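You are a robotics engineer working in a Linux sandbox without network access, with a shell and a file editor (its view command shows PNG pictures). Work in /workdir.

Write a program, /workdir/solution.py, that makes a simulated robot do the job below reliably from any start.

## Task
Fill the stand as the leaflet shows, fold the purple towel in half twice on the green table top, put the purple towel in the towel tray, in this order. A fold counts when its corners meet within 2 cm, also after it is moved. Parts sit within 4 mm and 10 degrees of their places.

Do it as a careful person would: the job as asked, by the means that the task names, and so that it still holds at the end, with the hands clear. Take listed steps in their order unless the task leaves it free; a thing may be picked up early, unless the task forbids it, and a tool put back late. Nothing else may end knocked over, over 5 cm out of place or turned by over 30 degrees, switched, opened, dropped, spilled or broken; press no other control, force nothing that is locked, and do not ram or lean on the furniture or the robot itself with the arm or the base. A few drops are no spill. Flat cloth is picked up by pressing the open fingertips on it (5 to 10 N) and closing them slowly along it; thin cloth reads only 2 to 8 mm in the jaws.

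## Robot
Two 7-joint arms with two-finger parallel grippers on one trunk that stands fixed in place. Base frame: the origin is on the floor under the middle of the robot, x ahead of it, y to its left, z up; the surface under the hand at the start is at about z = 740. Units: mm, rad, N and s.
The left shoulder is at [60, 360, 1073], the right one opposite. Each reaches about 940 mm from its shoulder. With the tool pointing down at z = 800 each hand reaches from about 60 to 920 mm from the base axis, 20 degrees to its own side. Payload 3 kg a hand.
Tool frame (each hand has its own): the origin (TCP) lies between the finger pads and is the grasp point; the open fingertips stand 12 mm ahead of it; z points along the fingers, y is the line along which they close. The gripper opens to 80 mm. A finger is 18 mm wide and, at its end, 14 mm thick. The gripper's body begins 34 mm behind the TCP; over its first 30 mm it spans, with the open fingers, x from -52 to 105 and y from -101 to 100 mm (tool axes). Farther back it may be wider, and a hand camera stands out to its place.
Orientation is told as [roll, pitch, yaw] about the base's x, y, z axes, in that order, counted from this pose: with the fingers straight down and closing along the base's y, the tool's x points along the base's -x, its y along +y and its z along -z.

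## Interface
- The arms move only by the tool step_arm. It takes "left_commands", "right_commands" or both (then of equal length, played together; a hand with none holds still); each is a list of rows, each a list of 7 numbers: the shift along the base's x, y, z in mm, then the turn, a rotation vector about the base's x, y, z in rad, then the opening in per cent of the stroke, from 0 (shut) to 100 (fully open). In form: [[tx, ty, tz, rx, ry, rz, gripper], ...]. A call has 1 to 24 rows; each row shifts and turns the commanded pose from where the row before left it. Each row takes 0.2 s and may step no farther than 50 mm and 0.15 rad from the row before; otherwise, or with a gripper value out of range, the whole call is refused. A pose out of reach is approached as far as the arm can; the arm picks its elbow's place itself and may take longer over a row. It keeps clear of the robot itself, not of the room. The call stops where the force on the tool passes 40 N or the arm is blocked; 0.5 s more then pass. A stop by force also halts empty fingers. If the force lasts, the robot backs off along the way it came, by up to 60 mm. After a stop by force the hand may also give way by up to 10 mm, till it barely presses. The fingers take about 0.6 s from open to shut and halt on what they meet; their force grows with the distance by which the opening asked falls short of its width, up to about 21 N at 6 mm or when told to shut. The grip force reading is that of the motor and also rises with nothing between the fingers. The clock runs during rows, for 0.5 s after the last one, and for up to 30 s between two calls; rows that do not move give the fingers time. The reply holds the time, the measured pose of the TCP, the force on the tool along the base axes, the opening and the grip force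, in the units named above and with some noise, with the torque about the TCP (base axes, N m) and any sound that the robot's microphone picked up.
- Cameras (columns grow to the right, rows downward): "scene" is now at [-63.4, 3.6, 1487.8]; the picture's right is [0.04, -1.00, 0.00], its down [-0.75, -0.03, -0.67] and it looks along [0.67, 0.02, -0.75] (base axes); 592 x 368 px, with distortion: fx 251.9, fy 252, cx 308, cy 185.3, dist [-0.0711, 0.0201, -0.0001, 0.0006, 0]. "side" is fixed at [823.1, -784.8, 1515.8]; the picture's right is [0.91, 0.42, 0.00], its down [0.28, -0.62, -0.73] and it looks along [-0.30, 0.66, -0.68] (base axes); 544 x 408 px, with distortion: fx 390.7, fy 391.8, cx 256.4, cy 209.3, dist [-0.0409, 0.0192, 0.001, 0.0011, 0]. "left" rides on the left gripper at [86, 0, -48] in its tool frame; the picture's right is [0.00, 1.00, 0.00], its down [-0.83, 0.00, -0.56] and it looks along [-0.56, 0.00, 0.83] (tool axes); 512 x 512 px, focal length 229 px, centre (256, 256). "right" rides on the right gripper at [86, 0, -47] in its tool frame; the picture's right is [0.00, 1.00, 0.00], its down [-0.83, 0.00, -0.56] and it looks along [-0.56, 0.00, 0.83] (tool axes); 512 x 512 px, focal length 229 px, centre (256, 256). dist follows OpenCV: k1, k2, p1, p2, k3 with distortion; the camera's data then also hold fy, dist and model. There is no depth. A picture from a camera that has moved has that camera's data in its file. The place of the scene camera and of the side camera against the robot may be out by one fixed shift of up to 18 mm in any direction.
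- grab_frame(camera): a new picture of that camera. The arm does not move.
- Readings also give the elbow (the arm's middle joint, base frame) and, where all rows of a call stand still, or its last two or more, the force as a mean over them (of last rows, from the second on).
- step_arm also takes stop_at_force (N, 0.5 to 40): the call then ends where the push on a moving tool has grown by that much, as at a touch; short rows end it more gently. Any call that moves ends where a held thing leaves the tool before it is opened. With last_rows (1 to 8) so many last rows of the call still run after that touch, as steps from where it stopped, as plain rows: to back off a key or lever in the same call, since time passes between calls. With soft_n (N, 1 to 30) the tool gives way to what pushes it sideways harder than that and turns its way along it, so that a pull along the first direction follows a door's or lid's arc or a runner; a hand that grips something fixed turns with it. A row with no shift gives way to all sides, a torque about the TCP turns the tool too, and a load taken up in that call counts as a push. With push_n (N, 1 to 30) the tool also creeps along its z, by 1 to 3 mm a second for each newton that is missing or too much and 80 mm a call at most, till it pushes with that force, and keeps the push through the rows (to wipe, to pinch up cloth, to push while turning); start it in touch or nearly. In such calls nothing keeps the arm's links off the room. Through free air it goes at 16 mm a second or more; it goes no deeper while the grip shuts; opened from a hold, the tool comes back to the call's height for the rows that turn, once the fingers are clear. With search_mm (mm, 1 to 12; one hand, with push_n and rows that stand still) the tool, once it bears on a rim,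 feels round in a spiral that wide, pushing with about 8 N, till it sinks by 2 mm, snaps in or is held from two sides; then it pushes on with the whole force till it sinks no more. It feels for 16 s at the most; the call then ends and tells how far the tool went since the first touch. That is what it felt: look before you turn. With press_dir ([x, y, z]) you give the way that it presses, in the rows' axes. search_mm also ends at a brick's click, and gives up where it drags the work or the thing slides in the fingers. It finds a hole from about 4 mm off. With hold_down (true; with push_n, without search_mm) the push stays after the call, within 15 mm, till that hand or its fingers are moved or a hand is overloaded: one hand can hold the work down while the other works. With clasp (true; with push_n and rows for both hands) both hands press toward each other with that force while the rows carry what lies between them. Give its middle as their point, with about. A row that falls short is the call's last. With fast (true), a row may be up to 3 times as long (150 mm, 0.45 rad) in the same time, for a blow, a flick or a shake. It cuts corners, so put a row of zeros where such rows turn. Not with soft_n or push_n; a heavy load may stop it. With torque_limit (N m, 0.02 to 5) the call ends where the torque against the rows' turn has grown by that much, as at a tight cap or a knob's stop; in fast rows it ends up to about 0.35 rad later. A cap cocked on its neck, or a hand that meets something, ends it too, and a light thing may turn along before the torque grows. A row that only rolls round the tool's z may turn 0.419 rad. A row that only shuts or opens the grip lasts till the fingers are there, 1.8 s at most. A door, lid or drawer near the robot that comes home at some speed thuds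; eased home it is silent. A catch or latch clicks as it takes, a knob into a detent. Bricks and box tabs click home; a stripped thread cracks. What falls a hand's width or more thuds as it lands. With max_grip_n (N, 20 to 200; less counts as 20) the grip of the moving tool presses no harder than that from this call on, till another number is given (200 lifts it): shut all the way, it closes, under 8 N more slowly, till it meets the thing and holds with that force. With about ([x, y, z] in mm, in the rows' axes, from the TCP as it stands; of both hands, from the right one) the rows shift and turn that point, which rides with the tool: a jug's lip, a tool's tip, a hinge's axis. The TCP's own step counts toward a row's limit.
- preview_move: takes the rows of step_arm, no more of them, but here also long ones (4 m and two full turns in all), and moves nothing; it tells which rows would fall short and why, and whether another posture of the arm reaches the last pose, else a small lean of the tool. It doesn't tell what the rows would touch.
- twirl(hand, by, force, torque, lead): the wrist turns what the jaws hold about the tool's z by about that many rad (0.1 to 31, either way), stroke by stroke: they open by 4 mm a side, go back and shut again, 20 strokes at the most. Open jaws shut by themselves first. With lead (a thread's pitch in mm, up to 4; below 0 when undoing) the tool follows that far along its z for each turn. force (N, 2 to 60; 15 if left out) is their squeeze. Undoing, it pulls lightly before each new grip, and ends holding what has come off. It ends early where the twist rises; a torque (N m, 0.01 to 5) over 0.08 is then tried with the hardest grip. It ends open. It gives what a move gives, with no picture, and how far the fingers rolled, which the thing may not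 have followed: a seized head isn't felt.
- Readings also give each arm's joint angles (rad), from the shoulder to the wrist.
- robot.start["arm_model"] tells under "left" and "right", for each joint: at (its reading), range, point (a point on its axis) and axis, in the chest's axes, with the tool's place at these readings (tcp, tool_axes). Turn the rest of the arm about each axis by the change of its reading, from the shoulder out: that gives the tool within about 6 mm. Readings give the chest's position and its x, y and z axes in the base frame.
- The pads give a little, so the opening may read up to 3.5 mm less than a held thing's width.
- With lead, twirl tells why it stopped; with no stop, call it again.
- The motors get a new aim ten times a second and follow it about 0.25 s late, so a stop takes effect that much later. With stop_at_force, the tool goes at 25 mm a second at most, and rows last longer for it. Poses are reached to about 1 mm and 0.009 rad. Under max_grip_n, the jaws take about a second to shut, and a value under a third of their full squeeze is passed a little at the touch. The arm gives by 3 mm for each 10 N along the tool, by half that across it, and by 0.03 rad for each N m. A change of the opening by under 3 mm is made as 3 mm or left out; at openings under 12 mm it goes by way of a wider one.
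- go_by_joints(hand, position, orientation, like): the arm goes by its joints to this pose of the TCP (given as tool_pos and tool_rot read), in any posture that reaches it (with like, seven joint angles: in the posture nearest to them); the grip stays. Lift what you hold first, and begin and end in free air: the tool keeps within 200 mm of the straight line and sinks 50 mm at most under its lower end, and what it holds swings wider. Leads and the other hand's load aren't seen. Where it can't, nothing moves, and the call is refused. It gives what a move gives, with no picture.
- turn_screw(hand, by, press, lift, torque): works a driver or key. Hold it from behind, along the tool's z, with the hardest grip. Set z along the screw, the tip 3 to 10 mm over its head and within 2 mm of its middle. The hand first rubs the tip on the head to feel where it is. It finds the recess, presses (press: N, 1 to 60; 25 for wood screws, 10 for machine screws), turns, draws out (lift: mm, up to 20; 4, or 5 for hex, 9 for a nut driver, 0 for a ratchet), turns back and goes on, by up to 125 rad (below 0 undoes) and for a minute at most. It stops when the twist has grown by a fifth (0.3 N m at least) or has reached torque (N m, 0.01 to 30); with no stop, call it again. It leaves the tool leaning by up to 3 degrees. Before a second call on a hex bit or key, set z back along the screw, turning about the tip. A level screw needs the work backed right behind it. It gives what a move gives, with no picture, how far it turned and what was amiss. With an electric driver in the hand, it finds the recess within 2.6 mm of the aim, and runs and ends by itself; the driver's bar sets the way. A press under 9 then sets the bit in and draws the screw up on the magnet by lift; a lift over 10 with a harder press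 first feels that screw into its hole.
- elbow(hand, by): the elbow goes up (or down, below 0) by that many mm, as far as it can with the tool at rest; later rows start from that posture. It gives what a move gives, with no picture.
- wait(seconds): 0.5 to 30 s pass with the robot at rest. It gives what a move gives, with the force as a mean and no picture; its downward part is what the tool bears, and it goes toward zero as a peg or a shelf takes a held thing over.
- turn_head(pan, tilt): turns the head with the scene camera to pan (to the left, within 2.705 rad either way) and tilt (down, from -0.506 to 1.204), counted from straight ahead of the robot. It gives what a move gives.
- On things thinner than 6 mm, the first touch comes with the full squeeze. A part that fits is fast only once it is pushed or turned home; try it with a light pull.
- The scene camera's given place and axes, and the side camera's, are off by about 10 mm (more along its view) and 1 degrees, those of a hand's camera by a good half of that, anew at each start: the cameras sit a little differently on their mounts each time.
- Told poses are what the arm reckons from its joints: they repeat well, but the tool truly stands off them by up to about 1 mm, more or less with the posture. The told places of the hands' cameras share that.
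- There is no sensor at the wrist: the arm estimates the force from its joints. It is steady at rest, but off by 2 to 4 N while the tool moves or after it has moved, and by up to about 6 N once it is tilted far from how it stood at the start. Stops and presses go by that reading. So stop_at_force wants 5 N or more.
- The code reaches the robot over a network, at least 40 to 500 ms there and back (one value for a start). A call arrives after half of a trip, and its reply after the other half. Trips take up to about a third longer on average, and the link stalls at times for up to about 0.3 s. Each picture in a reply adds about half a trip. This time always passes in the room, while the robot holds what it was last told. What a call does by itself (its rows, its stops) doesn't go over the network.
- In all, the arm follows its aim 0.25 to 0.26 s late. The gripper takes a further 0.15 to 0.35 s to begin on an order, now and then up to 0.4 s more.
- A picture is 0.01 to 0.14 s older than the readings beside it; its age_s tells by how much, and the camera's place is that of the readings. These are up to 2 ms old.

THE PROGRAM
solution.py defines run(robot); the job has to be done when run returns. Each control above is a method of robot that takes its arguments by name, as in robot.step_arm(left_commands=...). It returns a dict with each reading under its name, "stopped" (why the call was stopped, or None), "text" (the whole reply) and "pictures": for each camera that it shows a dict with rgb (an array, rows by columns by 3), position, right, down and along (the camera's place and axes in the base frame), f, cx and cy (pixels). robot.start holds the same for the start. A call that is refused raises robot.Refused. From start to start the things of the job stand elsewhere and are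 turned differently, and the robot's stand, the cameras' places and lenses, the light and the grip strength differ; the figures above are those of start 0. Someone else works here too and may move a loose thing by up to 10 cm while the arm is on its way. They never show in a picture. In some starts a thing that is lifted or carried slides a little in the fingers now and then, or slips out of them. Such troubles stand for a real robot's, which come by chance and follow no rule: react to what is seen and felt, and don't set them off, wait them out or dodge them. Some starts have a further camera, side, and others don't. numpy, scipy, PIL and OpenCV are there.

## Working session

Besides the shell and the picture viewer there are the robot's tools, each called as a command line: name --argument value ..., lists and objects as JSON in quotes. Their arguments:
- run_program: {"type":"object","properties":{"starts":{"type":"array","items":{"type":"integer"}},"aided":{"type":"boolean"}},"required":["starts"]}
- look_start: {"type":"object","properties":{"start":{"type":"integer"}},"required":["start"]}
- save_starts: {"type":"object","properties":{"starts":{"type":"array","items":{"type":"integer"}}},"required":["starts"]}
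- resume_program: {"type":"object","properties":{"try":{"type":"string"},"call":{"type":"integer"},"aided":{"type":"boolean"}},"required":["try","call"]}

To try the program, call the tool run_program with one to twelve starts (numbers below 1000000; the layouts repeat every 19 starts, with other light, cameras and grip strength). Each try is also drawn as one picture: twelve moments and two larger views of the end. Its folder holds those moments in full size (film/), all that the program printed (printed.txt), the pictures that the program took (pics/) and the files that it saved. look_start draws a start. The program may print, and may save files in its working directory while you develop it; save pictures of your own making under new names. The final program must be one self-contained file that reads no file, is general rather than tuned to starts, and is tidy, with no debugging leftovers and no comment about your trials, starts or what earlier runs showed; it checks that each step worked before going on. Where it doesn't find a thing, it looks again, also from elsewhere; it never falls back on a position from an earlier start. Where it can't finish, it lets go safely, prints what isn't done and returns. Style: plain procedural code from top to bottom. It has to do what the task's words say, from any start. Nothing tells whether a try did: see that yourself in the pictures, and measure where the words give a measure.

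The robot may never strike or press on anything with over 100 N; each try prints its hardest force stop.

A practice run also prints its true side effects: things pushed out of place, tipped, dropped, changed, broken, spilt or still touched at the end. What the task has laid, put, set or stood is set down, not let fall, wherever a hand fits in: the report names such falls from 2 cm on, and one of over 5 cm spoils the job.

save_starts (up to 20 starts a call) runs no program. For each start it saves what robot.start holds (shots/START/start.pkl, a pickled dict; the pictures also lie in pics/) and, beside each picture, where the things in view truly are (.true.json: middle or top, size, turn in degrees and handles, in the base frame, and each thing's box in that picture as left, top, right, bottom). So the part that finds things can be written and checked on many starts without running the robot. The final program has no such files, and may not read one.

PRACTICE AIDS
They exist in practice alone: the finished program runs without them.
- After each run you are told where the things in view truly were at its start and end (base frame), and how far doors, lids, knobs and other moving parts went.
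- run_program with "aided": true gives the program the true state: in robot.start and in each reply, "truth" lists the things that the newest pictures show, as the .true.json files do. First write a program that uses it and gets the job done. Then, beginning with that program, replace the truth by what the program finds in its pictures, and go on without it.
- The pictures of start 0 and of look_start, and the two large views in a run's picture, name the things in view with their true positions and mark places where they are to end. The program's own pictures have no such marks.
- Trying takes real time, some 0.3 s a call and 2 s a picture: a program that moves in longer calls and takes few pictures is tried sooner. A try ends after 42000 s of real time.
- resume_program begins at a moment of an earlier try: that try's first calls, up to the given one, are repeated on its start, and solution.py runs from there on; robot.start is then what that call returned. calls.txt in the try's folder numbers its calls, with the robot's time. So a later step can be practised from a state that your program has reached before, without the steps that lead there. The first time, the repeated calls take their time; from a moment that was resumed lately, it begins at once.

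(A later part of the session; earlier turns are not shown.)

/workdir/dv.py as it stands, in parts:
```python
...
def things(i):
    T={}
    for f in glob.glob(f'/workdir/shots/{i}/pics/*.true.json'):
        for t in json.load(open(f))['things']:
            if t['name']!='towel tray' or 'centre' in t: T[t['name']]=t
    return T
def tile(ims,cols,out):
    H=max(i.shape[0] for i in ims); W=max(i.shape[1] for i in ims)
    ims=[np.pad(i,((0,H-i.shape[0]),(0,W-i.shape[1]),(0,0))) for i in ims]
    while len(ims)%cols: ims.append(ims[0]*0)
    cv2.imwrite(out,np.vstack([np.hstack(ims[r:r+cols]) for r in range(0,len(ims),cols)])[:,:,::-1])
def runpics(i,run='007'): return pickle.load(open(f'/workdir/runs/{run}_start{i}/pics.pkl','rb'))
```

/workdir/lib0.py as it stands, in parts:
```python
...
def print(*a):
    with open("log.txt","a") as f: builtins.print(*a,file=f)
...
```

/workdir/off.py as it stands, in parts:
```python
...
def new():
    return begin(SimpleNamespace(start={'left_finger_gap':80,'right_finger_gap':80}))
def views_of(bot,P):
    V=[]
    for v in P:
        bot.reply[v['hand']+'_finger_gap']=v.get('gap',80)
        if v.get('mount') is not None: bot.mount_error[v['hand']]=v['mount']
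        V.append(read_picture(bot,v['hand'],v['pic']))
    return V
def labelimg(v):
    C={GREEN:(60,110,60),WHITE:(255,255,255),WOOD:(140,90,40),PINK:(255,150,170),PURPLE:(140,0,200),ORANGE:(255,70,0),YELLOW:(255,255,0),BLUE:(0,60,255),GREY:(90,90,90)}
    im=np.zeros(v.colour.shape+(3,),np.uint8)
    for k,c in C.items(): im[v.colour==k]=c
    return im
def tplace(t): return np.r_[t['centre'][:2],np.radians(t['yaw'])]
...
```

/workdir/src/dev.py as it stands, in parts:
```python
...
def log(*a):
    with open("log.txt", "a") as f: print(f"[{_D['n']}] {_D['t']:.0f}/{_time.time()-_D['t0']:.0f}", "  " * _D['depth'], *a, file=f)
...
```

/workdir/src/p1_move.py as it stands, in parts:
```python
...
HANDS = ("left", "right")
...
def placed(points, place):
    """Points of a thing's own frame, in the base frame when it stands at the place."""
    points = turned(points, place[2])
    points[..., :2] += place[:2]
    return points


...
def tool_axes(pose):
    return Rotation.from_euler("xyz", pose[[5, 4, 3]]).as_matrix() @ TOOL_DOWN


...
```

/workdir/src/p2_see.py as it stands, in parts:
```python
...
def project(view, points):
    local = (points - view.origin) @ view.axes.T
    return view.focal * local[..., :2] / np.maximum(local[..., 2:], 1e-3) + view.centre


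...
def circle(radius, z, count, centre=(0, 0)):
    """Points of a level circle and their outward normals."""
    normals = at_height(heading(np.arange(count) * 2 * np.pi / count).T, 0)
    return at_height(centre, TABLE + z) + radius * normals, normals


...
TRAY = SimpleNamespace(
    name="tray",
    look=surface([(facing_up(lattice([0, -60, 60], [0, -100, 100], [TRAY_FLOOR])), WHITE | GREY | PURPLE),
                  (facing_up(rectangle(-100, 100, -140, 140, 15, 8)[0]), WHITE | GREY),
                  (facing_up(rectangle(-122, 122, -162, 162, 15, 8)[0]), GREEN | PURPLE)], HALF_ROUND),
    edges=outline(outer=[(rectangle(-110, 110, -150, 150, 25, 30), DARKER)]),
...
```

```bash
cd /workdir; cut -c1-230 runs/008_start10/log.txt | head -120
```

```text
[0] 0/0  > look_round  
[1] 3/6    . 10  l [380.1, 330.5, 1129.9] [0.   0.15 0.  ] F[-0.1, 1.6, 1.0] g80.1 r [380.2, -329.7, 1130.2] [0.   0.15 0.01] F[0.4, 0.9, 1.1] g80.1 
[2] 3/7    pic 0 left
[3] 3/8    pic 1 right
[4] 5/12    . 7  l [559.7, 209.0, 1129.7] [0.   0.15 0.  ] F[-2.3, 1.6, 0.4] g80.1 r [560.5, -209.8, 1130.6] [-0.01  0.15  0.  ] F[-0.1, 2.3, 0.2] g80.1 
[5] 5/14    pic 2 left
[6] 5/15    pic 3 right
[6] 5/15    = find_table [[ 196. -704.]
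 [ 940.  688.]] 0.0s
[6] 5/27    = find ([ 479.75 -375.88    1.42] 1.00) 3.9s
[6] 5/47    = find ([471.23 349.07   0.58] 1.00) 5.7s
[6] 5/50    = find ([621.   417.25   0.04] 0.96) 0.9s
[6] 5/53    = find ([399.12 540.88   0.  ] 0.84) 0.6s
[6] 5/53    = find ([314. 296.   0.] 0.18) 0.2s
[6] 5/54    = find ([324.88 132.88   0.  ] 0.60) 0.2s
[6] 5/55    = find ([330.5 410.    0. ] 0.42) 0.2s
[6] 5/55    = find ([562.14 122.11   0.  ] 1.00) 0.1s
[7] 23/87    . 24  l [467.6, 338.4, 952.2] [-2.87  0.11  0.  ] F[-1.3, -0.4, 0.6] g80.1 r [502.4, -364.5, 1038.2] [ 2.81  0.1  -0.  ] F[-1.2, 0.6, 1.4] g80.1 
[8] 24/90    . 3  l [459.4, 349.6, 936.7] [-3.12  0.1   0.  ] F[0.1, 1.3, 2.0] g80.1 r [497.3, -378.3, 1030.1] [ 3.05  0.1  -0.  ] F[-0.5, 0.1, 0.3] g80.1 
[9] 24/91    pic 4 left
[10] 24/93    pic 5 right
[11] 27/98    . 10  l [431.2, 313.7, 888.6] [-2.4   0.33  0.  ] F[1.1, 1.7, 2.2] g80.1 r [419.4, -314.9, 917.4] [ 2.35  0.55 -0.  ] F[-1.6, -0.7, 0.1] g80.1 
[12] 27/100    pic 6 left
[13] 27/101    pic 7 right
[14] 30/107    . 11  l [472.1, 356.4, 935.1] [-1.61  0.   -0.  ] F[0.1, 0.0, 2.0] g80.1 r [479.5, -420.2, 1028.3] [ 1.55 -0.    0.01] F[1.5, 1.8, -1.4] g80.1 
[15] 30/109    pic 8 left
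[16] 30/111    pic 9 right
[17] 34/117    . 11  l [525.7, 291.8, 872.7] [-0.81  0.55  0.  ] F[-1.3, 0.4, 2.9] g80.1 r [546.4, -313.6, 954.4] [ 0.74  0.55 -0.01] F[-0.8, -1.3, 1.2] g80.1 
[18] 34/118    pic 10 left
[19] 34/119    pic 11 right
[20] 37/126    . 11  l [464.4, 349.1, 935.5] [-0.01 -0.01 -0.  ] F[0.3, 0.4, 2.3] g80.1 r [435.0, -374.5, 1027.8] [-0.05  0.    0.01] F[0.5, 0.3, -1.4] g80.1 
[21] 37/128    pic 12 left
[22] 37/129    pic 13 right
[23] 40/135    . 11  l [510.4, 397.2, 906.2] [0.89 0.4  0.01] F[-1.1, -1.3, 2.8] g80.1 r [515.7, -426.2, 997.5] [-0.95  0.4  -0.  ] F[0.7, 0.6, -0.8] g80.1 
[24] 40/136    pic 14 left
[25] 40/137    pic 15 right
[25] 40/137    = find ([474.75 356.34   0.58] 1.00) 0.1s
[25] 40/137    = fit_edges ([472.52 356.43   0.58] -3.86 0.97) 0.0s
[25] 40/137    = find ([472.81 355.25   0.58] 1.00) 0.0s
[25] 40/137    = fit_edges ([472.25 355.45   0.58] -3.57 0.95) 0.0s
[25] 40/137    = find ([472.07 356.35   0.58] 1.00) 0.1s
[25] 40/137    = fit_edges ([471.34 354.     0.58] -3.46 0.95) 0.0s
[25] 40/137    = find ([472.45 353.65   0.58] 1.00) 0.0s
[25] 40/137    = fit_edges ([471.65 354.4    0.58] -3.57 0.97) 0.0s
[25] 40/137    = find ([471.79 351.95   0.58] 1.00) 0.0s
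[25] 40/138    = fit_edges ([473.97 352.63   0.58] -4.28 0.87) 0.0s
[25] 40/138    = find ([474.88 352.18   0.58] 1.00) 0.1s
[25] 40/138    = fit_edges ([474.22 353.28   0.58] -4.59 0.97) 0.0s
[25] 40/138    = calibrate True 0.7s
[25] 40/138    = find ([ 473.75 -370.25    1.41] 1.00) 0.0s
[25] 40/138    = fit_edges ([ 478.19 -371.53    1.41] 4.99 0.99) 0.0s
[25] 40/138    = find ([ 478.79 -372.77    1.41] 1.00) 0.0s
[25] 40/138    = fit_edges ([ 477.56 -371.13    1.41] 3.03 0.97) 0.0s
[25] 40/138    = find ([ 477.86 -367.51    1.42] 1.00) 0.0s
[25] 40/138    = fit_edges ([ 477.9  -372.77    1.41] 3.66 0.75) 0.0s
[25] 40/138    = find ([ 476.62 -373.5     1.42] 1.00) 0.0s
[25] 40/138    = fit_edges ([ 477.84 -372.13    1.41] 3.30 1.00) 0.0s
[25] 40/138    = find ([ 481.91 -372.03    1.42] 1.00) 0.0s
[25] 40/138    = fit_edges ([ 475.99 -372.42    1.41] 3.74 1.00) 0.0s
[25] 40/138    = find ([ 477.14 -372.31    1.41] 1.00) 0.0s
[25] 40/139    = fit_edges ([ 477.09 -372.49    1.41] 3.74 1.00) 0.0s
[25] 40/139    = calibrate True 0.5s
[25] 40/139    = find_table [[ 196. -696.]
 [ 932.  696.]] 0.0s
[25] 40/139    = find ([625.   426.62   0.04] 0.99) 0.0s
[25] 40/140    = find ([400.25 550.     0.  ] 0.89) 0.7s
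[25] 40/140    = find ([295.25 307.75   0.  ] 0.32) 0.2s
[25] 40/140    = find ([326. 136.   0.] 0.54) 0.2s
[25] 40/140    = find ([329.75 415.     0.  ] 0.39) 0.2s
[25] 40/140    = find ([565.   123.92   0.  ] 1.00) 0.1s
[25] 40/140       err stand [0.12 0.61] -0.8 z [740.0, 762.0] tilt 0
[25] 40/140       err tray [-0.7 -0.9] -0.2 z [740.0, 765.0] tilt 0
[25] 40/140       err beaker [1.25 1.  ] 69.0 z [740.0, 815.0] tilt 0
[25] 40/140       err shampoo [-1.75  0.75] 72.0 z [740.0, 816.0] tilt 0
[25] 40/140       err bath foam [0. 2.] -83.0 z [740.0, 816.0] tilt 0
[25] 40/140       err lotion [1.75 1.  ] -42.0 z [740.0, 816.0] tilt 0
[25] 40/140       err soap [-6.    1.92] 43.0 z [740.0, 762.0] tilt 0
[25] 40/140  < look_round None
[26] 46/150  . 11  r [360.3, -540.3, 1090.2] [-0.  0. -0.] F[-0.4, -1.4, -0.2] g80.1 
[26] 46/150  > seat_part   beaker
[26] 46/150    > inspect_part   beaker
[27] 48/155      . 7  l [454.4, 616.5, 902.3] [ 0.88  0.   -0.  ] F[0.7, -0.7, -0.7] g80.1 
[28] 48/156      pic 16 left
[28] 48/156      = find ([398.23 548.73   0.  ] 1.00) 0.0s
[28] 48/156      = fit_edges ([398.48 549.13   0.  ] 0.00 0.79) 0.0s
[28] 48/156         err beaker [-0.52  0.13] 69.0 z [740.0, 815.0] tilt 0
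[28] 48/156    < inspect_part True
[29] 48/157    = choose_grip ({turn=0.00 lean=0.00 offset=0.00 width=51.00} [398.48 549.13  -0.26] [438.38 407.76  -0.73]) 0.1s
[29] 48/157    > pick_part  beaker {turn=0.00 lean=0.00 offset=0.00 width=51.00} [398.48 549.13  -0.26]
[30] 51/164      . 12  l [399.4, 548.3, 839.0] [-0.26 -0.   -0.  ] F[-0.4, 1.9, -0.4] g75.0 
[31] 51/166      pic 17 left
[31] 51/166      = find ([397.64 548.71   0.  ] 0.95) 0.0s
[32] 54/171      . 1 {'stop_at_force': 9} l [398.3, 549.1, 796.3] [-0.26 -0.   -0.  ] F[-1.4, 1.3, 1.7] g75.0 
[33] 55/172      . 1  l [398.7, 549.3, 795.9] [-0.26  0.01  0.01] F[-0.4, 1.0, -0.1] g75.0 
[34] 57/178      . 2 {'max_grip_n': 20} l [398.6, 549.1, 795.8] [-0.26  0.01  0.  ] F[-0.1, 0.8, -0.1] g50.4 
[35] 59/184      . 6  l [398.3, 549.7, 892.3] [-0.26  0.   -0.  ] F[0.8, 0.2, -1.1] g50.4 
[35] 59/184    < pick_part True
[35] 59/184    > insert_part   beaker {turn=0.00 lean=0.00 offset=0.00 width=51.00} [438.38 407.76  -0.73]
[36] 62/192      . 11  l [504.0, 326.7, 891.5] [-0.73 -0.01  0.  ] F[0.2, 3.8, 0.5] g50.4 
[37] 62/193      pic 18 left
[37] 62/193      = fit_edges ([473.19 354.71   0.58] -0.00 0.84) 0.0s
[37] 62/193         err stand [0.19 0.71] -0.8 z [740.0, 762.0] tilt 0
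[38] 64/198      . 9  l [437.8, 408.6, 835.3] [-0.73 -0.   -0.  ] F[0.8, 0.8, 1.9] g50.4 
[39] 65/201      . 1  l [439.4, 407.6, 835.4] [-0.73 -0.   -0.  ] F[-1.2, -1.0, 0.4] g50.4 
[40] 66/202      . 1  l [438.2, 407.4, 834.7] [-0.73  0.    0.  ] F[0.6, 1.9, 0.0] g50.4 
[41] 67/204      . 1  l [438.1, 408.3, 834.6] [-0.73  0.   -0.  ] F[-1.0, 0.5, 0.0] g50.4 
[42] 70/212      . 11 {'stop_at_force': 6} l [438.3, 407.5, 801.8] [-0.73  0.    0.  ] F[0.1, 0.3, 1.5] g50.4 STOP stopped in row 11 (left hand): the force on the tool changed by as much as was asked; the commanded pose now lies o
[42] 70/212    < insert_part True
[43] 71/215    . 2  l [438.3, 407.5, 801.8] [-0.73  0.    0.  ] F[0.1, 0.0, 1.2] g59.4 
[44] 73/218    . 5  l [438.1, 407.3, 874.9] [-0.73  0.    0.  ] F[0.8, 0.2, 1.0] g59.4 
[44] 73/218    > inspect_part   beaker
[45] 74/219      . 3  l [502.5, 350.4, 907.9] [-0.73  0.   -0.  ] F[-2.5, 0.8, -0.6] g80.1 
[46] 74/220      pic 19 left
[46] 74/220      = find ([438.27 407.83   0.  ] 1.00) 0.0s
[46] 74/220      = fit_edges ([438.4  408.04   0.  ] 6.00 0.92) 0.0s
[46] 74/220         err beaker [-0.6   0.04] -51.8 z [746.0, 821.0] tilt 0
[46] 74/220    < inspect_part True
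[46] 74/220  < seat_part None
[46] 74/220  > seat_part   shampoo
[46] 74/220    > inspect_part   shampoo
```

```bash
cd /workdir; cat > lg.sh <<'EOF'
#!/bin/sh
# lg.sh run start pattern-from [n]
f=runs/$1_start$2/log.txt
awk -v p="$3" 'index($0,p){on=1} on' $f | sed -e 's/  */ /g' -e 's/stopped in row \([0-9]*\) ([a-z ]*): /r\1 /' -e "s/'//g" | cut -c1-${5:-170} | head -${4:-60}
EOF
chmod +x lg.sh; ./lg.sh 008 0 "seat_part   lotion" 50; echo; grep -h -A3 "stop_at_force': 6" runs/008_start*/log.txt | grep -v "<\|pic\| \. [25]  l" | sed -e 's/  */ /g' | cut -c1-150
```

```text
[84] 138/393 > seat_part lotion
[84] 138/393 > inspect_part lotion
[85] 141/399 . 11 l [491.3, -73.7, 902.9] [-1.38 0. -0. ] F[1.1, 0.4, 0.3] g79.4 
[86] 141/401 pic 28 left
[86] 141/401 = find ([479.19 12.5 0. ] 0.85) 0.0s
[86] 141/401 = fit_edges ([478.42 12.47 -0.32] -0.00 1.00) 0.0s
[86] 141/401 err lotion [0.42 0.47] 44.0 z [740.0, 816.0] tilt 0
[86] 141/401 < inspect_part True
[87] 141/402 = choose_grip ({turn=0.00 lean=0.00 offset=0.00 width=27.00} [478.42 12.47 -1.57] [653.18 327.73 -0.85]) 0.2s
[87] 141/402 > pick_part lotion {turn=0.00 lean=0.00 offset=0.00 width=27.00} [478.42 12.47 -1.57]
[88] 143/405 . 5 l [478.9, 13.2, 839.6] [-1.57 -0. 0. ] F[2.8, 1.2, 1.6] g50.6 
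[89] 143/406 pic 29 left
[89] 143/406 = find ([478.42 10.6 0. ] 0.81) 0.0s
[90] 146/413 . 2 {stop_at_force: 9} l [478.8, 12.8, 790.1] [-1.57 -0. 0. ] F[1.4, 0.5, 2.0] g50.6 
[91] 147/414 . 1 l [478.2, 11.9, 789.9] [-1.56 0.01 -0.01] F[1.2, 0.4, 1.3] g50.6 
[92] 148/416 . 1 l [478.1, 12.2, 790.8] [-1.57 -0. 0. ] F[2.5, 0.5, 0.8] g50.6 
[93] 149/418 . 1 l [478.0, 13.4, 789.6] [-1.57 -0. 0. ] F[2.1, -0.2, 0.2] g50.6 
[94] 150/422 . 2 {max_grip_n: 20} l [479.0, 13.3, 789.4] [-1.57 -0. 0. ] F[1.6, 1.1, 0.6] g26.9 
[95] 152/427 . 6 l [478.0, 11.9, 886.1] [-1.57 0.01 -0.01] F[1.1, 1.7, -0.5] g26.9 
[95] 152/427 < pick_part True
[95] 152/427 > insert_part lotion {turn=0.00 lean=0.00 offset=0.00 width=27.00} [653.18 327.73 -0.85]
[96] 155/436 . 14 l [637.3, 304.6, 885.5] [-0.9 -0. -0. ] F[2.0, 1.5, 1.1] g0.0 STOP r13 the held thing left the tool; the commanded pose is now the measured one
[97] 155/437 pic 30 left
[97] 155/437 = fit_edges ([620.97 357.09 -0.59] -0.00 0.55) 0.0s
[97] 155/437 err stand [-0.03 0.09] 0.0 z [740.0, 762.0] tilt 0
[97] 155/437 < insert_part False
[97] 155/437 > inspect_part lotion
[98] 158/444 . 11 l [530.8, -55.6, 903.1] [-0.9 -0. 0. ] F[1.1, 0.0, 2.8] g80.0 
[99] 158/445 pic 31 left
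[99] 158/445 = find ([459.46 9.68 0. ] 0.27) 0.0s
[99] 158/445 = fit_edges ([459.46 9.68 0. ] 0.00 0.00) 0.0s
[99] 158/445 err lotion [-180.58 -217.53] -56.0 z [735.0, 772.0] tilt 90
[99] 158/445 < inspect_part False
[100] 162/453 . 13 l [380.3, 330.7, 1130.2] [-0. 0.15 -0. ] F[0.1, -0.7, -0.1] g80.0 r [379.6, -329.7, 1130.1] [-0. 0.15 0. ] F[-3.0, 2.2, 0.0] g80.0 
[101] 162/454 pic 32 left
[102] 162/456 pic 33 right
[103] 165/460 . 7 l [559.8, 209.8, 1129.4] [-0. 0.15 -0. ] F[1.8, 1.5, 2.1] g80.0 r [559.9, -210.3, 1130.6] [ 0. 0.15 -0. ] F[-1.8, 2.0, 0.2] g80.0 
[104] 165/461 pic 34 left
[105] 165/463 pic 35 right
[105] 165/463 = find ([631.25 252.05 0. ] 0.56) 0.2s
[105] 165/463 = find ([610.25 77.38 0. ] 1.00) 0.1s
[105] 165/463 > inspect_part lotion
[106] 168/469 . 9 l [718.0, 252.0, 902.6] [-0. 0. 0.01] F[2.1, 1.0, 1.5] g80.0 
[107] 168/471 pic 36 left
[107] 168/471 = find ([647.56 237.05 0. ] 0.71) 0.0s
[107] 168/471 = fit_edges ([651.35 234.52 -1.02] 0.00 0.32) 0.0s
[107] 168/471 err lotion [-27.75 22.05] -56.0 z [735.0, 772.0] tilt 90
[107] 168/471 < inspect_part False
[108] 172/479 . 13 l [339.4, 479.5, 1130.2] [ 0. 0.14 -0. ] F[0.1, -0.1, 1.0] g80.0 r [340.2, -479.6, 1129.7] [0. 0.15 0. ] F[-2.9, 0.6, 1.2] g80.0 
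[109] 172/480 pic 37 left

[39] 73/221 . 11 {'stop_at_force': 6} l [657.0, 409.7, 801.7] [-0.59 0. 0. ] F[0.2, 0.6, 2.5] g50.9 
--
[58] 104/301 . 11 {'stop_at_force': 6} l [582.3, 376.2, 796.4] [-0.85 -0.01 0. ] F[3.5, 0.0, 2.9] g26.6 
--
[80] 133/382 . 11 {'stop_at_force': 6} l [617.9, 351.7, 795.6] [-1.38 0. 0.01] F[0.3, -0.9, 2.2] g26.6 
--
[44] 89/238 . 11 {'stop_at_force': 6} l [585.8, 413.9, 802.1] [-0.69 0. 0. ] F[-0.9, -0.7, 2.7] g50.0 
--
[66] 128/334 . 11 {'stop_at_force': 6} l [540.4, 481.7, 796.3] [-0.96 -0. 0. ] F[-1.8, 0.0, 2.8] g26.9 
--
[89] 172/443 . 11 {'stop_at_force': 6} l [523.0, 442.5, 796.1] [ 0.35 -0.14 -0. ] F[-0.4, 0.0, 0.3] g26.5 
--
[109] 210/543 . 11 {'stop_at_force': 6} l [505.4, 405.2, 795.8] [-1.49 -0. 0. ] F[0.5, 0.6, 0.1] g26.9 
--
[128] 242/621 . 8 {'stop_at_force': 6} l [396.8, 283.5, 763.9] [-1.04 0.52 -0. ] F[0.6, 0.6, 1.0] g63.6 STOP stopped in row 8 (left hand): the force o
[130] 246/630 . 6 l [395.6, 283.8, 875.3] [-1.04 0.52 -0.01] F[-0.3, 0.5, 0.3] g71.7 
--
[42] 70/212 . 11 {'stop_at_force': 6} l [438.3, 407.5, 801.8] [-0.73 0. 0. ] F[0.1, 0.3, 1.5] g50.4 STOP stopped in row 11 (left hand): the force on t
--
[64] 98/290 . 11 {'stop_at_force': 6} l [440.6, 324.5, 796.5] [-0.99 0.28 0. ] F[-0.6, 0.4, 2.7] g26.6 STOP stopped in row 11 (left hand): the force o
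--
[86] 127/369 . 11 {'stop_at_force': 6} l [476.8, 349.8, 796.0] [-1.78 -0. 0. ] F[0.3, -0.1, 0.9] g26.6 STOP stopped in row 11 (left hand): the force o
--
[102] 153/437 . 11 {'stop_at_force': 6} l [512.6, 373.5, 796.8] [0.06 0.14 0. ] F[2.3, 0.7, 3.2] g26.9 STOP stopped in row 11 (left hand): the force o
--
[124] 186/524 . 11 {'stop_at_force': 6} l [508.0, 299.9, 770.9] [-0.98 0.52 0.01] F[-0.5, 0.2, 4.5] g63.8 STOP stopped in row 11 (left hand): the forc
[126] 189/531 . 6 l [508.0, 299.5, 874.9] [-0.99 0.52 0.01] F[0.9, 1.8, 0.8] g71.7 
--
[43] 77/221 . 11 {'stop_at_force': 6} l [472.5, 456.9, 802.1] [-0.48 0.01 0. ] F[0.8, -0.3, 0.4] g51.0 
--
[65] 111/310 . 11 {'stop_at_force': 6} l [556.5, 457.8, 795.9] [-0.48 0. -0. ] F[1.0, -1.5, 2.5] g26.9 
--
[87] 144/394 . 11 {'stop_at_force': 6} l [532.1, 494.9, 795.6] [-0.22 -0.01 0. ] F[-0.4, 0.6, 3.2] g26.7 
--
[109] 179/481 . 11 {'stop_at_force': 6} l [509.6, 530.4, 796.4] [-1.27 -0.14 -0.01] F[-1.1, -0.4, 4.4] g26.5 
--
[126] 206/552 . 8 {'stop_at_force': 6} l [309.5, 584.3, 764.9] [-0.11 0.52 -0. ] F[-1.8, 0.1, -0.9] g63.6 STOP stopped in row 8 (left hand): the force
[128] 209/559 . 6 l [309.0, 584.5, 875.0] [-0.11 0.51 0. ] F[-0.6, -1.3, 0.7] g71.6 
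--
[42] 84/230 . 11 {'stop_at_force': 6} l [489.9, 261.7, 802.4] [-1. 0. 0.] F[-1.1, 0.3, 4.5] g51.1 
--
[64] 119/316 . 11 {'stop_at_force': 6} l [529.6, 334.3, 796.2] [-0.73 0. 0. ] F[0.1, -1.6, 3.7] g27.0 
--
[85] 159/424 . 11 {'stop_at_force': 6} l [486.4, 331.3, 796.9] [-0.73 -0.14 0. ] F[-1.1, 0.0, 0.8] g26.4 STOP stopped in row 11 (left hand): the force
```

```bash
cd /workdir; grep "= find\|calibrate" runs/008_start2/log.txt | cut -c1-100 | head -40; ./lg.sh 008 7 "seat_part   lotion" 40 | grep -v " \. "
```

```text
[6] 5/17    = find_table [[ 340. -808.]
[6] 5/27    = find ([ 603.75 -548.      1.1 ] 0.94) 3.9s
[6] 5/47    = find ([632.92 379.5    0.59] 0.94) 5.4s
[6] 5/50    = find ([819.69 211.69  -0.12] 1.00) 0.9s
[6] 5/53    = find ([688.62   9.38   0.  ] 0.78) 0.7s
[6] 5/53    = find ([533.75  37.5    0.  ] 0.33) 0.2s
[6] 5/54    = find ([484.25 104.62   0.  ] 0.43) 0.2s
[6] 5/55    = find ([562.25 187.69   0.  ] 0.37) 0.2s
[6] 5/55    = find ([441.12 192.38   0.  ] 1.00) 0.1s
[25] 42/143    = find ([625.01 396.12   0.6 ] 1.00) 0.1s
[25] 42/144    = find ([621.67 390.81   0.59] 1.00) 0.0s
[25] 42/144    = find ([621.29 387.12   0.59] 1.00) 0.0s
[25] 42/144    = find ([626.26 381.15   0.59] 1.00) 0.0s
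[25] 42/144    = find ([632.41 381.93   0.6 ] 1.00) 0.0s
[25] 42/144    = find ([636.49 387.22   0.59] 1.00) 0.0s
[25] 42/144    = calibrate True 0.6s
[25] 42/144    = find ([ 593.6  -524.66    1.1 ] 0.89) 0.0s
[25] 42/144    = find ([ 625.46 -531.13    1.1 ] 0.79) 0.0s
[25] 42/144    = find ([ 593.16 -526.25    1.1 ] 0.89) 0.0s
[25] 42/144    = find ([ 588.12 -529.84    1.1 ] 0.82) 0.0s
[25] 42/144    = find ([ 614.11 -540.4     1.1 ] 0.89) 0.0s
[25] 42/144    = find ([ 587.04 -523.57    1.1 ] 0.88) 0.0s
[25] 42/145    = calibrate False 0.6s
[34] 52/171    = find_table [[ 340. -808.]
[34] 52/177    = find ([ 605.25 -540.62    1.1 ] 0.89) 4.6s
[34] 52/184    = find ([628.88 389.94   0.6 ] 0.96) 7.1s
[34] 52/185    = find ([820.94 226.69  -0.13] 1.00) 1.2s
[34] 52/187    = find ([689.75  18.     0.  ] 0.86) 1.1s
[34] 52/187    = find ([540.5   35.25   0.  ] 0.35) 0.3s
[34] 52/187    = find ([490.62 102.     0.  ] 0.47) 0.3s
[34] 52/187    = find ([564.5 187.5   0. ] 0.37) 0.3s
[34] 52/188    = find ([437.69 194.97   0.  ] 1.00) 0.2s
[53] 92/268    = find ([629.11 389.73   0.61] 1.00) 0.0s
[53] 92/268    = find ([627.58 389.59   0.6 ] 1.00) 0.0s
[53] 92/268    = find ([628.   390.89   0.61] 1.00) 0.0s
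[53] 92/268    = find ([628.46 389.58   0.6 ] 1.00) 0.0s
[53] 92/268    = find ([627.9  390.26   0.6 ] 1.00) 0.0s
[53] 92/268    = find ([628.48 389.96   0.61] 1.00) 0.0s
[53] 92/268    = calibrate True 0.5s
[53] 92/268    = find ([ 594.38 -525.76    1.1 ] 0.89) 0.0s
[89] 164/435 > seat_part lotion
[89] 164/435 > inspect_part lotion
[93] 171/449 pic 28 left
[93] 171/449 = find ([ 657.5 -829. 0. ] 0.00) 0.0s
[93] 171/449 = fit_edges ([ 657.5 -829. 0. ] 0.00 0.00) 0.0s
[93] 171/449 err lotion [ 130.5 -902. ] -53.0 z [740.0, 816.0] tilt 0
[93] 171/449 < inspect_part False
[95] 176/459 pic 29 left
[96] 176/461 pic 30 right
[98] 180/469 pic 31 left
[99] 180/471 pic 32 right
[99] 180/471 = find ([ 684.5 -799. 0. ] 0.58) 0.2s
[99] 180/472 = find ([324.5 174.5 0. ] 1.00) 0.1s
[99] 180/472 > inspect_part lotion
[103] 187/488 pic 33 left
[103] 187/488 = find ([ 654.5 -829. 0. ] 0.00) 0.0s
[103] 187/488 = fit_edges ([ 654.5 -829. 0. ] 0.00 0.00) 0.0s
[103] 187/488 err lotion [ 127.5 -902. ] -53.0 z [740.0, 816.0] tilt 0
[103] 187/488 < inspect_part False
[105] 192/499 pic 34 left
[106] 192/500 pic 35 right
[108] 195/508 pic 36 left
[109] 195/510 pic 37 right
[111] 199/517 pic 38 left
[112] 199/519 pic 39 right
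[112] 199/519 = find ([ 740.75 -799. 0. ] 0.61) 0.3s
[112] 199/519 = find ([324.5 174.5 0. ] 1.00) 0.2s
[112] 199/519 > inspect_part lotion
```

```bash
cd /workdir; ./lg.sh 008 1 "seat_part   soap" 75 200| grep -v "pic \|err"; ./lg.sh 008 11 "set_aside" 40 200| grep -v "pic \|err\| \. "; grep "fit_edges" runs/008_start2/log.txt | head -12 | cut -c1-100
```

```text
[113] 215/558 > seat_part soap
[113] 215/558 > inspect_part soap
[114] 219/563 . 8 l [301.8, 255.2, 849.4] [-0.88 0.3 0.01] F[0.1, 0.8, 0.2] g79.9 
[115] 219/565 = find ([258.12 316.18 -1.66] 1.00) 0.0s
[115] 219/565 = fit_edges ([258.11 316.2 -1.69] -0.00 0.83) 0.0s
[115] 219/565 < inspect_part True
[116] 219/567 preview left hand would fall short: row 1, 2, 3 (row 1: joint 4 at its end (1 is at the shoulder); short by 7.0 mm and 0.175 rad; another posture of the arm reaches the last pose)
[117] 219/569 preview left hand would fall short: row 1, 2 (row 1: joint 4 at its end (1 is at the shoulder); short by 6.0 mm and 0.14 rad; another posture of the arm reaches the last pose)
[117] 219/569 = choose_grip None 0.1s
[118] 219/572 = choose_grip ({turn=4.71 lean=0.52 offset=0.00 width=64.00} [258.11 316.2 1.45] [396. 284. 0.67]) 0.7s
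[118] 219/572 > pick_part soap {turn=4.71 lean=0.52 offset=0.00 width=64.00} [258.11 316.2 1.45]
[119] 225/579 . 11 l [258.9, 316.5, 786.3] [-0.12 0.52 -0.01] F[0.5, 0.8, 0.4] g79.9 
[120] 225/581 = find ([256.99 315.15 1.45] 1.00) 0.0s
[121] 228/585 . 1 {stop_at_force: 9} l [257.5, 316.2, 764.4] [-0.12 0.52 -0.01] F[0.4, 0.4, 1.2] g79.9 
[122] 229/586 . 1 l [258.7, 316.2, 764.7] [-0.12 0.51 0.01] F[0.5, 0.7, 0.5] g79.9 
[123] 230/589 . 1 l [257.4, 315.7, 764.6] [-0.12 0.52 0. ] F[0.3, 1.0, 1.1] g79.9 
[124] 231/591 . 1 l [258.4, 316.3, 764.6] [-0.12 0.52 -0.01] F[-0.1, 1.1, 0.6] g79.9 
[125] 234/596 . 2 {max_grip_n: 20} l [258.3, 316.0, 763.6] [-0.12 0.52 -0.01] F[0.1, 0.4, 0.6] g63.6 
[126] 236/604 . 6 l [257.8, 316.7, 860.6] [-0.12 0.52 0. ] F[-0.3, 1.1, -0.7] g63.6 
[126] 236/604 < pick_part True
[126] 236/604 > set_aside soap {turn=4.71 lean=0.52 offset=0.00 width=64.00} [396. 284. 1.45]
[127] 239/614 . 13 l [396.5, 283.5, 789.5] [-1.03 0.52 0.01] F[0.3, 0.5, 0.1] g63.6 
[128] 242/621 . 8 {stop_at_force: 6} l [396.8, 283.5, 763.9] [-1.04 0.52 -0. ] F[0.6, 0.6, 1.0] g63.6 STOP r8 the force on the tool changed by as much as was asked; the commanded pose now lies on the 
[129] 244/625 . 2 l [396.0, 283.8, 763.8] [-1.04 0.52 -0. ] F[1.3, 0.8, 0.8] g71.7 
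[130] 246/630 . 6 l [395.6, 283.8, 875.3] [-1.04 0.52 -0.01] F[-0.3, 0.5, 0.3] g71.7 
[130] 246/630 < set_aside None
[130] 246/630 > inspect_part soap
[131] 249/634 . 7 l [440.0, 210.0, 849.9] [-1.04 0. 0. ] F[0.6, 0.2, -0.9] g79.6 
[132] 249/637 = find ([396.21 285.17 0.53] 1.00) 0.0s
[132] 249/637 = fit_edges ([396.7 285.07 0.53] -0.00 0.50) 0.0s
[132] 249/637 < inspect_part True
[133] 249/639 = choose_grip ({turn=4.71 lean=-0.28 offset=-7.00 width=64.00} [396.7 285.07 0.53] [470. 468.51 1.13]) 0.1s
[133] 249/639 > pick_part soap {turn=4.71 lean=-0.28 offset=-7.00 width=64.00} [396.7 285.07 0.53]
[134] 252/644 . 7 l [393.3, 291.1, 785.9] [-1.04 -0.28 -0. ] F[-0.9, 0.2, -1.1] g79.6 
[135] 252/645 = find ([391.45 291.44 0.53] 0.90) 0.0s
[135] 252/645 < pick_part False
[135] 252/645 > inspect_part soap
[136] 256/651 . 7 l [439.7, 210.6, 850.1] [-1.04 -0. 0. ] F[-0.5, 0.8, -0.4] g79.6 
[137] 256/653 = find ([396.21 285.22 0.53] 1.00) 0.0s
[137] 256/653 = fit_edges ([395.87 284.7 0.53] -0.00 0.46) 0.0s
[137] 256/653 < inspect_part True
[138] 256/655 = choose_grip ({turn=4.71 lean=-0.28 offset=-7.00 width=64.00} [395.87 284.7 0.53] [470. 468.51 1.13]) 0.1s
[138] 256/655 > pick_part soap {turn=4.71 lean=-0.28 offset=-7.00 width=64.00} [395.87 284.7 0.53]
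[139] 260/659 . 7 l [392.4, 290.9, 785.4] [-1.03 -0.28 -0.01] F[-0.3, -0.6, -0.4] g79.6 
[140] 260/661 = find ([391.18 291.83 0.53] 0.90) 0.0s
[140] 260/661 < pick_part False
[140] 260/661 > inspect_part soap
[141] 263/667 . 7 l [439.7, 211.4, 850.7] [-1.04 0. 0.01] F[0.5, 0.2, -0.3] g79.6 
[142] 263/669 = find ([396.29 285.13 0.49] 1.00) 0.0s
[142] 263/669 = fit_edges ([396.87 285.24 0.53] -0.00 0.50) 0.0s
[142] 263/669 < inspect_part True
[143] 263/671 = choose_grip ({turn=4.71 lean=-0.28 offset=-7.00 width=64.00} [396.87 285.24 0.53] [470. 468.51 1.13]) 0.1s
[143] 263/671 > pick_part soap {turn=4.71 lean=-0.28 offset=-7.00 width=64.00} [396.87 285.24 0.53]
[144] 267/676 . 7 l [393.7, 290.7, 785.7] [-1.03 -0.28 -0. ] F[0.3, 0.4, -0.2] g79.6 
[145] 267/678 = find ([389. 296.3 0.51] 0.85) 0.0s
[145] 267/678 < pick_part False
[145] 267/678 > inspect_part soap
[146] 270/684 . 7 l [440.2, 211.5, 850.4] [-1.03 0. 0. ] F[-0.7, -0.5, 0.2] g79.6 
[147] 270/685 = find ([396.35 285.44 0.53] 1.00) 0.0s
[147] 270/685 = fit_edges ([396.83 285.3 0.54] -0.00 0.46) 0.0s
[147] 270/685 < inspect_part True
[124] 200/534 > set_aside soap {turn=4.71 lean=0.52 offset=-7.00 width=64.00} [316. 584. 1.07]
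[128] 209/559 < set_aside None
[128] 209/559 > inspect_part soap
[130] 211/565 = find ([316.62 584.42 -1.66] 1.00) 0.0s
[130] 211/566 = fit_edges ([316.69 583.94 -1.68] -0.00 0.56) 0.0s
[130] 211/566 < inspect_part True
[130] 211/566 = choose_grip None 0.1s
[131] 211/568 = choose_grip ({turn=4.71 lean=0.00 offset=0.00 width=64.00} [316.69 583.94 1.46] [316. 584. 1.46]) 0.6s
[131] 211/568 > pick_part soap {turn=4.71 lean=0.00 offset=0.00 width=64.00} [316.69 583.94 1.46]
[133] 214/574 = find ([311.35 584.73 -1.64] 0.90) 0.0s
[133] 214/574 < pick_part False
[133] 214/574 > inspect_part soap
[135] 217/581 = find ([316.5 584.35 -1.66] 1.00) 0.0s
[135] 217/581 = fit_edges ([316.67 583.79 -1.68] -0.00 0.52) 0.0s
[135] 217/581 < inspect_part True
[135] 217/581 = choose_grip None 0.1s
[136] 217/585 = choose_grip ({turn=4.71 lean=0.00 offset=0.00 width=64.00} [316.67 583.79 1.46] [316. 584. 1.46]) 0.6s
[136] 217/585 > pick_part soap {turn=4.71 lean=0.00 offset=0.00 width=64.00} [316.67 583.79 1.46]
[138] 221/591 = find ([311.46 584.6 -1.64] 0.90) 0.0s
[138] 221/591 < pick_part False
[138] 221/591 > inspect_part soap
[140] 223/597 = find ([316.44 584.4 -1.66] 1.00) 0.1s
[140] 223/597 = fit_edges ([316.68 584.5 -1.69] -0.00 0.54) 0.0s
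[25] 42/143    = fit_edges ([623.28 396.51   0.59] -4.12 0.98) 0.0s
[25] 42/144    = fit_edges ([621.32 392.55   0.59] -5.49 0.98) 0.0s
[25] 42/144    = fit_edges ([620.95 384.44   0.59] -3.77 0.95) 0.0s
[25] 42/144    = fit_edges ([624.97 382.59   0.59] -6.12 0.98) 0.0s
[25] 42/144    = fit_edges ([633.87 382.52   0.59] -3.60 0.87) 0.0s
[25] 42/144    = fit_edges ([635.9  387.86   0.59] -5.86 0.98) 0.0s
[25] 42/144    = fit_edges ([ 592.06 -524.77    1.1 ] 13.40 0.52) 0.0s
[25] 42/144    = fit_edges ([ 617.36 -532.1     1.1 ] 1.73 0.77) 0.0s
[25] 42/144    = fit_edges ([ 600.97 -530.11    1.1 ] 0.98 0.74) 0.0s
[25] 42/144    = fit_edges ([ 594.8  -537.14    1.1 ] 4.10 0.77) 0.0s
[25] 42/144    = fit_edges ([ 602.6  -536.78    1.1 ] 12.49 0.57) 0.1s
[25] 42/145    = fit_edges ([ 597.23 -523.78    1.1 ] 2.24 0.75) 0.0s
```

```bash
cd /workdir; cat > t3.py <<'EOF'
from off import *
bot,scene=new(); P=runpics(2,'008'); V=views_of(bot,P[:16]); T=things(2)
ims=[]
for k in (5,7,9):
    v=V[k]; im=P[k]['pic']['rgb'].copy()
    for p in project(v,placed(TRAY.edges.points,tplace(T['towel tray']))): cv2.circle(im,tuple(int(x) for x in p),1,(255,0,0),-1)
    ims+= [im]
ims+=[labelimg(V[k]) for k in (5,7,9)]
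tile(ims,3,'v/a.png')
EOF
python3 t3.py
```

```text
(no output)
```

View /workdir/v/a.png

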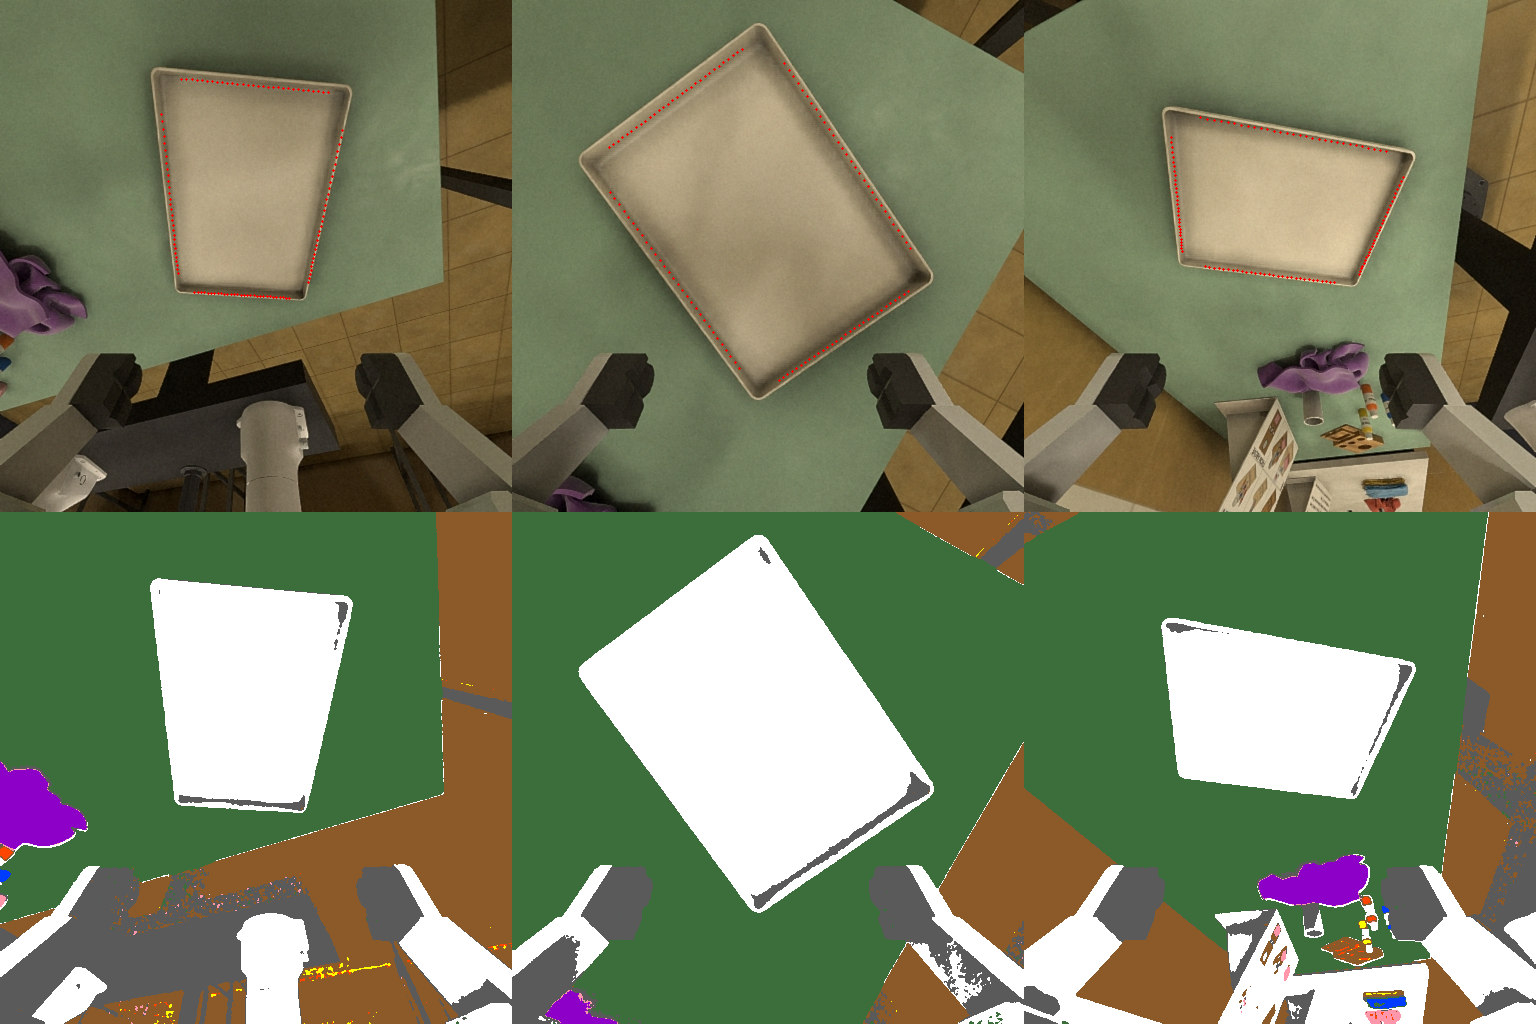

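```bash
cd /workdir; cat > t3.py <<'EOF'
from off import *
import collections, json
C=collections.defaultdict(list)
for i in range(19):
    for f in glob.glob(f'shots/{i}/pics/*.true.json'):
        for t in json.load(open(f))['things']:
            if 'size' in t: C[(t['name'],tuple(t['size']))].append(i)
for k in sorted(C): print(k,sorted(set(C[k])))
for i in range(19):
    s=pickle.load(open(f'shots/{i}/start.pkl','rb')); out=[]
    for h in HANDS:
        p=s['pictures'][h]; r,pi,y=s[h+'_tool_rot']; A=tool_axes(np.array([0,0,0,y,pi,r]))
        out.append(f"{(np.array(p['position'])-s[h+'_tool_pos'])@A} {np.round(np.array(p['along'])@A,2).tolist()} f{p['f']}")
    print(i,*out)
EOF
python3 t3.py; grep mount runs/008_start*/log.txt | cut -c1-200
```

```text
('green table top', (1380.0, 720.0)) [0, 1, 2, 3, 4, 5, 6, 7, 8, 9, 10, 11, 12, 13, 14, 15, 16, 17, 18]
('guest beaker', (52.0, 51.0, 75.0)) [0, 1, 2, 3, 4, 5, 6, 7, 8, 9, 10, 11, 12, 13, 14, 15, 16, 17, 18]
('guest soap', (64.0, 42.0, 22.0)) [0, 1, 2, 3, 4, 5, 6, 7, 8, 9, 10, 11, 12, 13, 14, 15, 16, 17, 18]
('guest stand', (128.0, 195.0, 22.0)) [0, 1, 2, 3, 4, 5, 6, 7, 8, 9, 10, 11, 12, 13, 14, 15, 16, 17, 18]
('guest stand leaflet', (420.0, 193.0, 265.0)) [0, 1, 4, 7, 8, 9, 10, 11, 14, 15, 17, 18]
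('small bath foam bottle', (27.0, 27.0, 76.0)) [0, 1, 2, 3, 4, 5, 6, 7, 8, 9, 10, 11, 12, 13, 14, 15, 16, 17, 18]
('small lotion bottle', (27.0, 27.0, 76.0)) [0, 1, 2, 3, 4, 5, 6, 7, 8, 9, 10, 11, 12, 13, 14, 15, 16, 17, 18]
('small shampoo bottle', (27.0, 27.0, 76.0)) [0, 1, 2, 3, 4, 5, 6, 7, 8, 9, 10, 11, 12, 13, 14, 15, 16, 17, 18]
('towel tray', (214.0, 294.0)) [0, 1, 2, 3, 4, 5, 6, 7, 8, 9, 10, 11, 12, 13, 14, 15, 16, 17, 18]
('towel tray', (220.0, 300.0, 25.0)) [0, 1, 2, 4, 5, 6, 7, 8, 9, 10, 11, 12, 13, 15, 17, 18]
0 [ 85.4  -0.4 -47.8] [-0.56, 0.0, 0.83] f228.9 [ 86.1  -0.3 -47.7] [-0.56, 0.0, 0.83] f228.9
1 [ 85.1  -0.  -47.7] [-0.56, 0.0, 0.83] f228.9 [ 86.1   0.  -47.6] [-0.56, 0.0, 0.83] f228.9
2 [ 85.1   0.2 -47.5] [-0.56, -0.0, 0.83] f228.9 [ 86.3   0.  -47.5] [-0.56, -0.0, 0.83] f228.9
3 [ 86.5  -0.1 -47.7] [-0.56, -0.0, 0.83] f228.9 [ 85.2  -0.2 -47.4] [-0.56, 0.0, 0.83] f228.9
4 [ 86.4  -0.  -47.3] [-0.56, -0.0, 0.83] f228.9 [ 85.1  -0.4 -47.6] [-0.56, 0.0, 0.83] f228.9
5 [ 85.9  -0.4 -47.9] [-0.56, -0.0, 0.83] f228.9 [ 85.7   0.5 -47.3] [-0.56, 0.0, 0.83] f228.9
6 [ 85.    0.1 -47.6] [-0.56, -0.0, 0.83] f228.9 [ 86.2  -0.1 -47.7] [-0.56, -0.0, 0.83] f228.9
7 [ 85.5  -0.5 -47.6] [-0.56, 0.0, 0.83] f228.9 [ 86.   -0.  -47.7] [-0.56, 0.0, 0.83] f228.9
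8 [ 85.9   0.3 -47.6] [-0.56, -0.0, 0.83] f228.9 [ 85.7  -0.2 -47.3] [-0.56, 0.0, 0.83] f228.9
9 [ 85.8  -0.6 -47.4] [-0.56, -0.0, 0.83] f228.9 [ 85.9   0.2 -47.5] [-0.56, -0.0, 0.83] f228.9
10 [ 85.6   0.7 -47.7] [-0.56, -0.0, 0.83] f228.9 [ 85.8  -0.5 -47.9] [-0.56, -0.0, 0.83] f228.9
11 [ 85.5   0.2 -47.6] [-0.56, 0.0, 0.83] f228.9 [ 85.6  -0.3 -47.4] [-0.56, 0.0, 0.83] f228.9
12 [ 85.6  -0.5 -47.5] [-0.56, 0.0, 0.83] f228.9 [ 85.8   0.  -47.4] [-0.56, 0.0, 0.83] f228.9
13 [ 86.   -0.1 -47.6] [-0.56, 0.0, 0.83] f228.9 [ 85.5  -0.2 -47.6] [-0.56, 0.0, 0.83] f228.9
14 [ 85.7  -0.6 -47.7] [-0.56, 0.0, 0.83] f228.9 [ 85.8   0.6 -47.7] [-0.56, 0.0, 0.83] f228.9
15 [ 85.5  -0.5 -47.7] [-0.56, 0.0, 0.83] f228.9 [ 86.1   0.1 -47.3] [-0.56, 0.0, 0.83] f228.9
16 [ 86.3   0.6 -47.7] [-0.56, -0.0, 0.83] f228.9 [ 85.3  -0.2 -47.5] [-0.56, -0.0, 0.83] f228.9
17 [ 85.5  -0.5 -47.7] [-0.56, -0.0, 0.83] f228.9 [ 86.1   0.2 -47.5] [-0.56, -0.0, 0.83] f228.9
18 [ 86.   -0.5 -47.6] [-0.56, 0.0, 0.83] f228.9 [ 85.6   0.4 -47.5] [-0.56, -0.0, 0.83] f228.9
runs/008_start0/log.txt:[118] 181/504  mount {'left': array([-5.49, -4.83, -2.08, -1.88, 19.14, -3.82]), 'right': array([-0.07,  0.33, -1.8 , -0.63, -5.32, 16.06])}
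runs/008_start1/log.txt:[155] 280/710  mount {'left': array([  1.16,  -3.18,   3.85,  10.4 ,   3.02, -10.43]), 'right': array([ 0.16,  4.87, -0.82, -3.68,  3.35,  9.4 ])}
runs/008_start10/log.txt:[128] 191/535  mount {'left': array([ -1.76,  -1.05,  -3.72,   9.14, -13.51,  -3.99]), 'right': array([ 1.7 ,  1.27,  3.93, -6.09,  3.72, -2.59])}
runs/008_start11/log.txt:[153] 239/635  mount {'left': array([  3.8 ,  -3.35,  -4.09,   5.57,   8.56, -10.55]), 'right': array([ 3.36, -5.6 , -0.54, -0.07,  7.74,  2.24])}
runs/008_start2/log.txt:[78] 134/376  mount {'left': array([ 5.62, -2.21, -5.38,  0.3 , -7.41,  3.22]), 'right': array([0., 0., 0., 0., 0., 0.])}
runs/008_start7/log.txt:[116] 205/535  mount {'left': array([ 1.  , -0.04, -2.5 ,  2.31, -5.89, -8.25]), 'right': array([-3.66,  4.49,  5.92,  6.85,  3.55, -8.16])}
```

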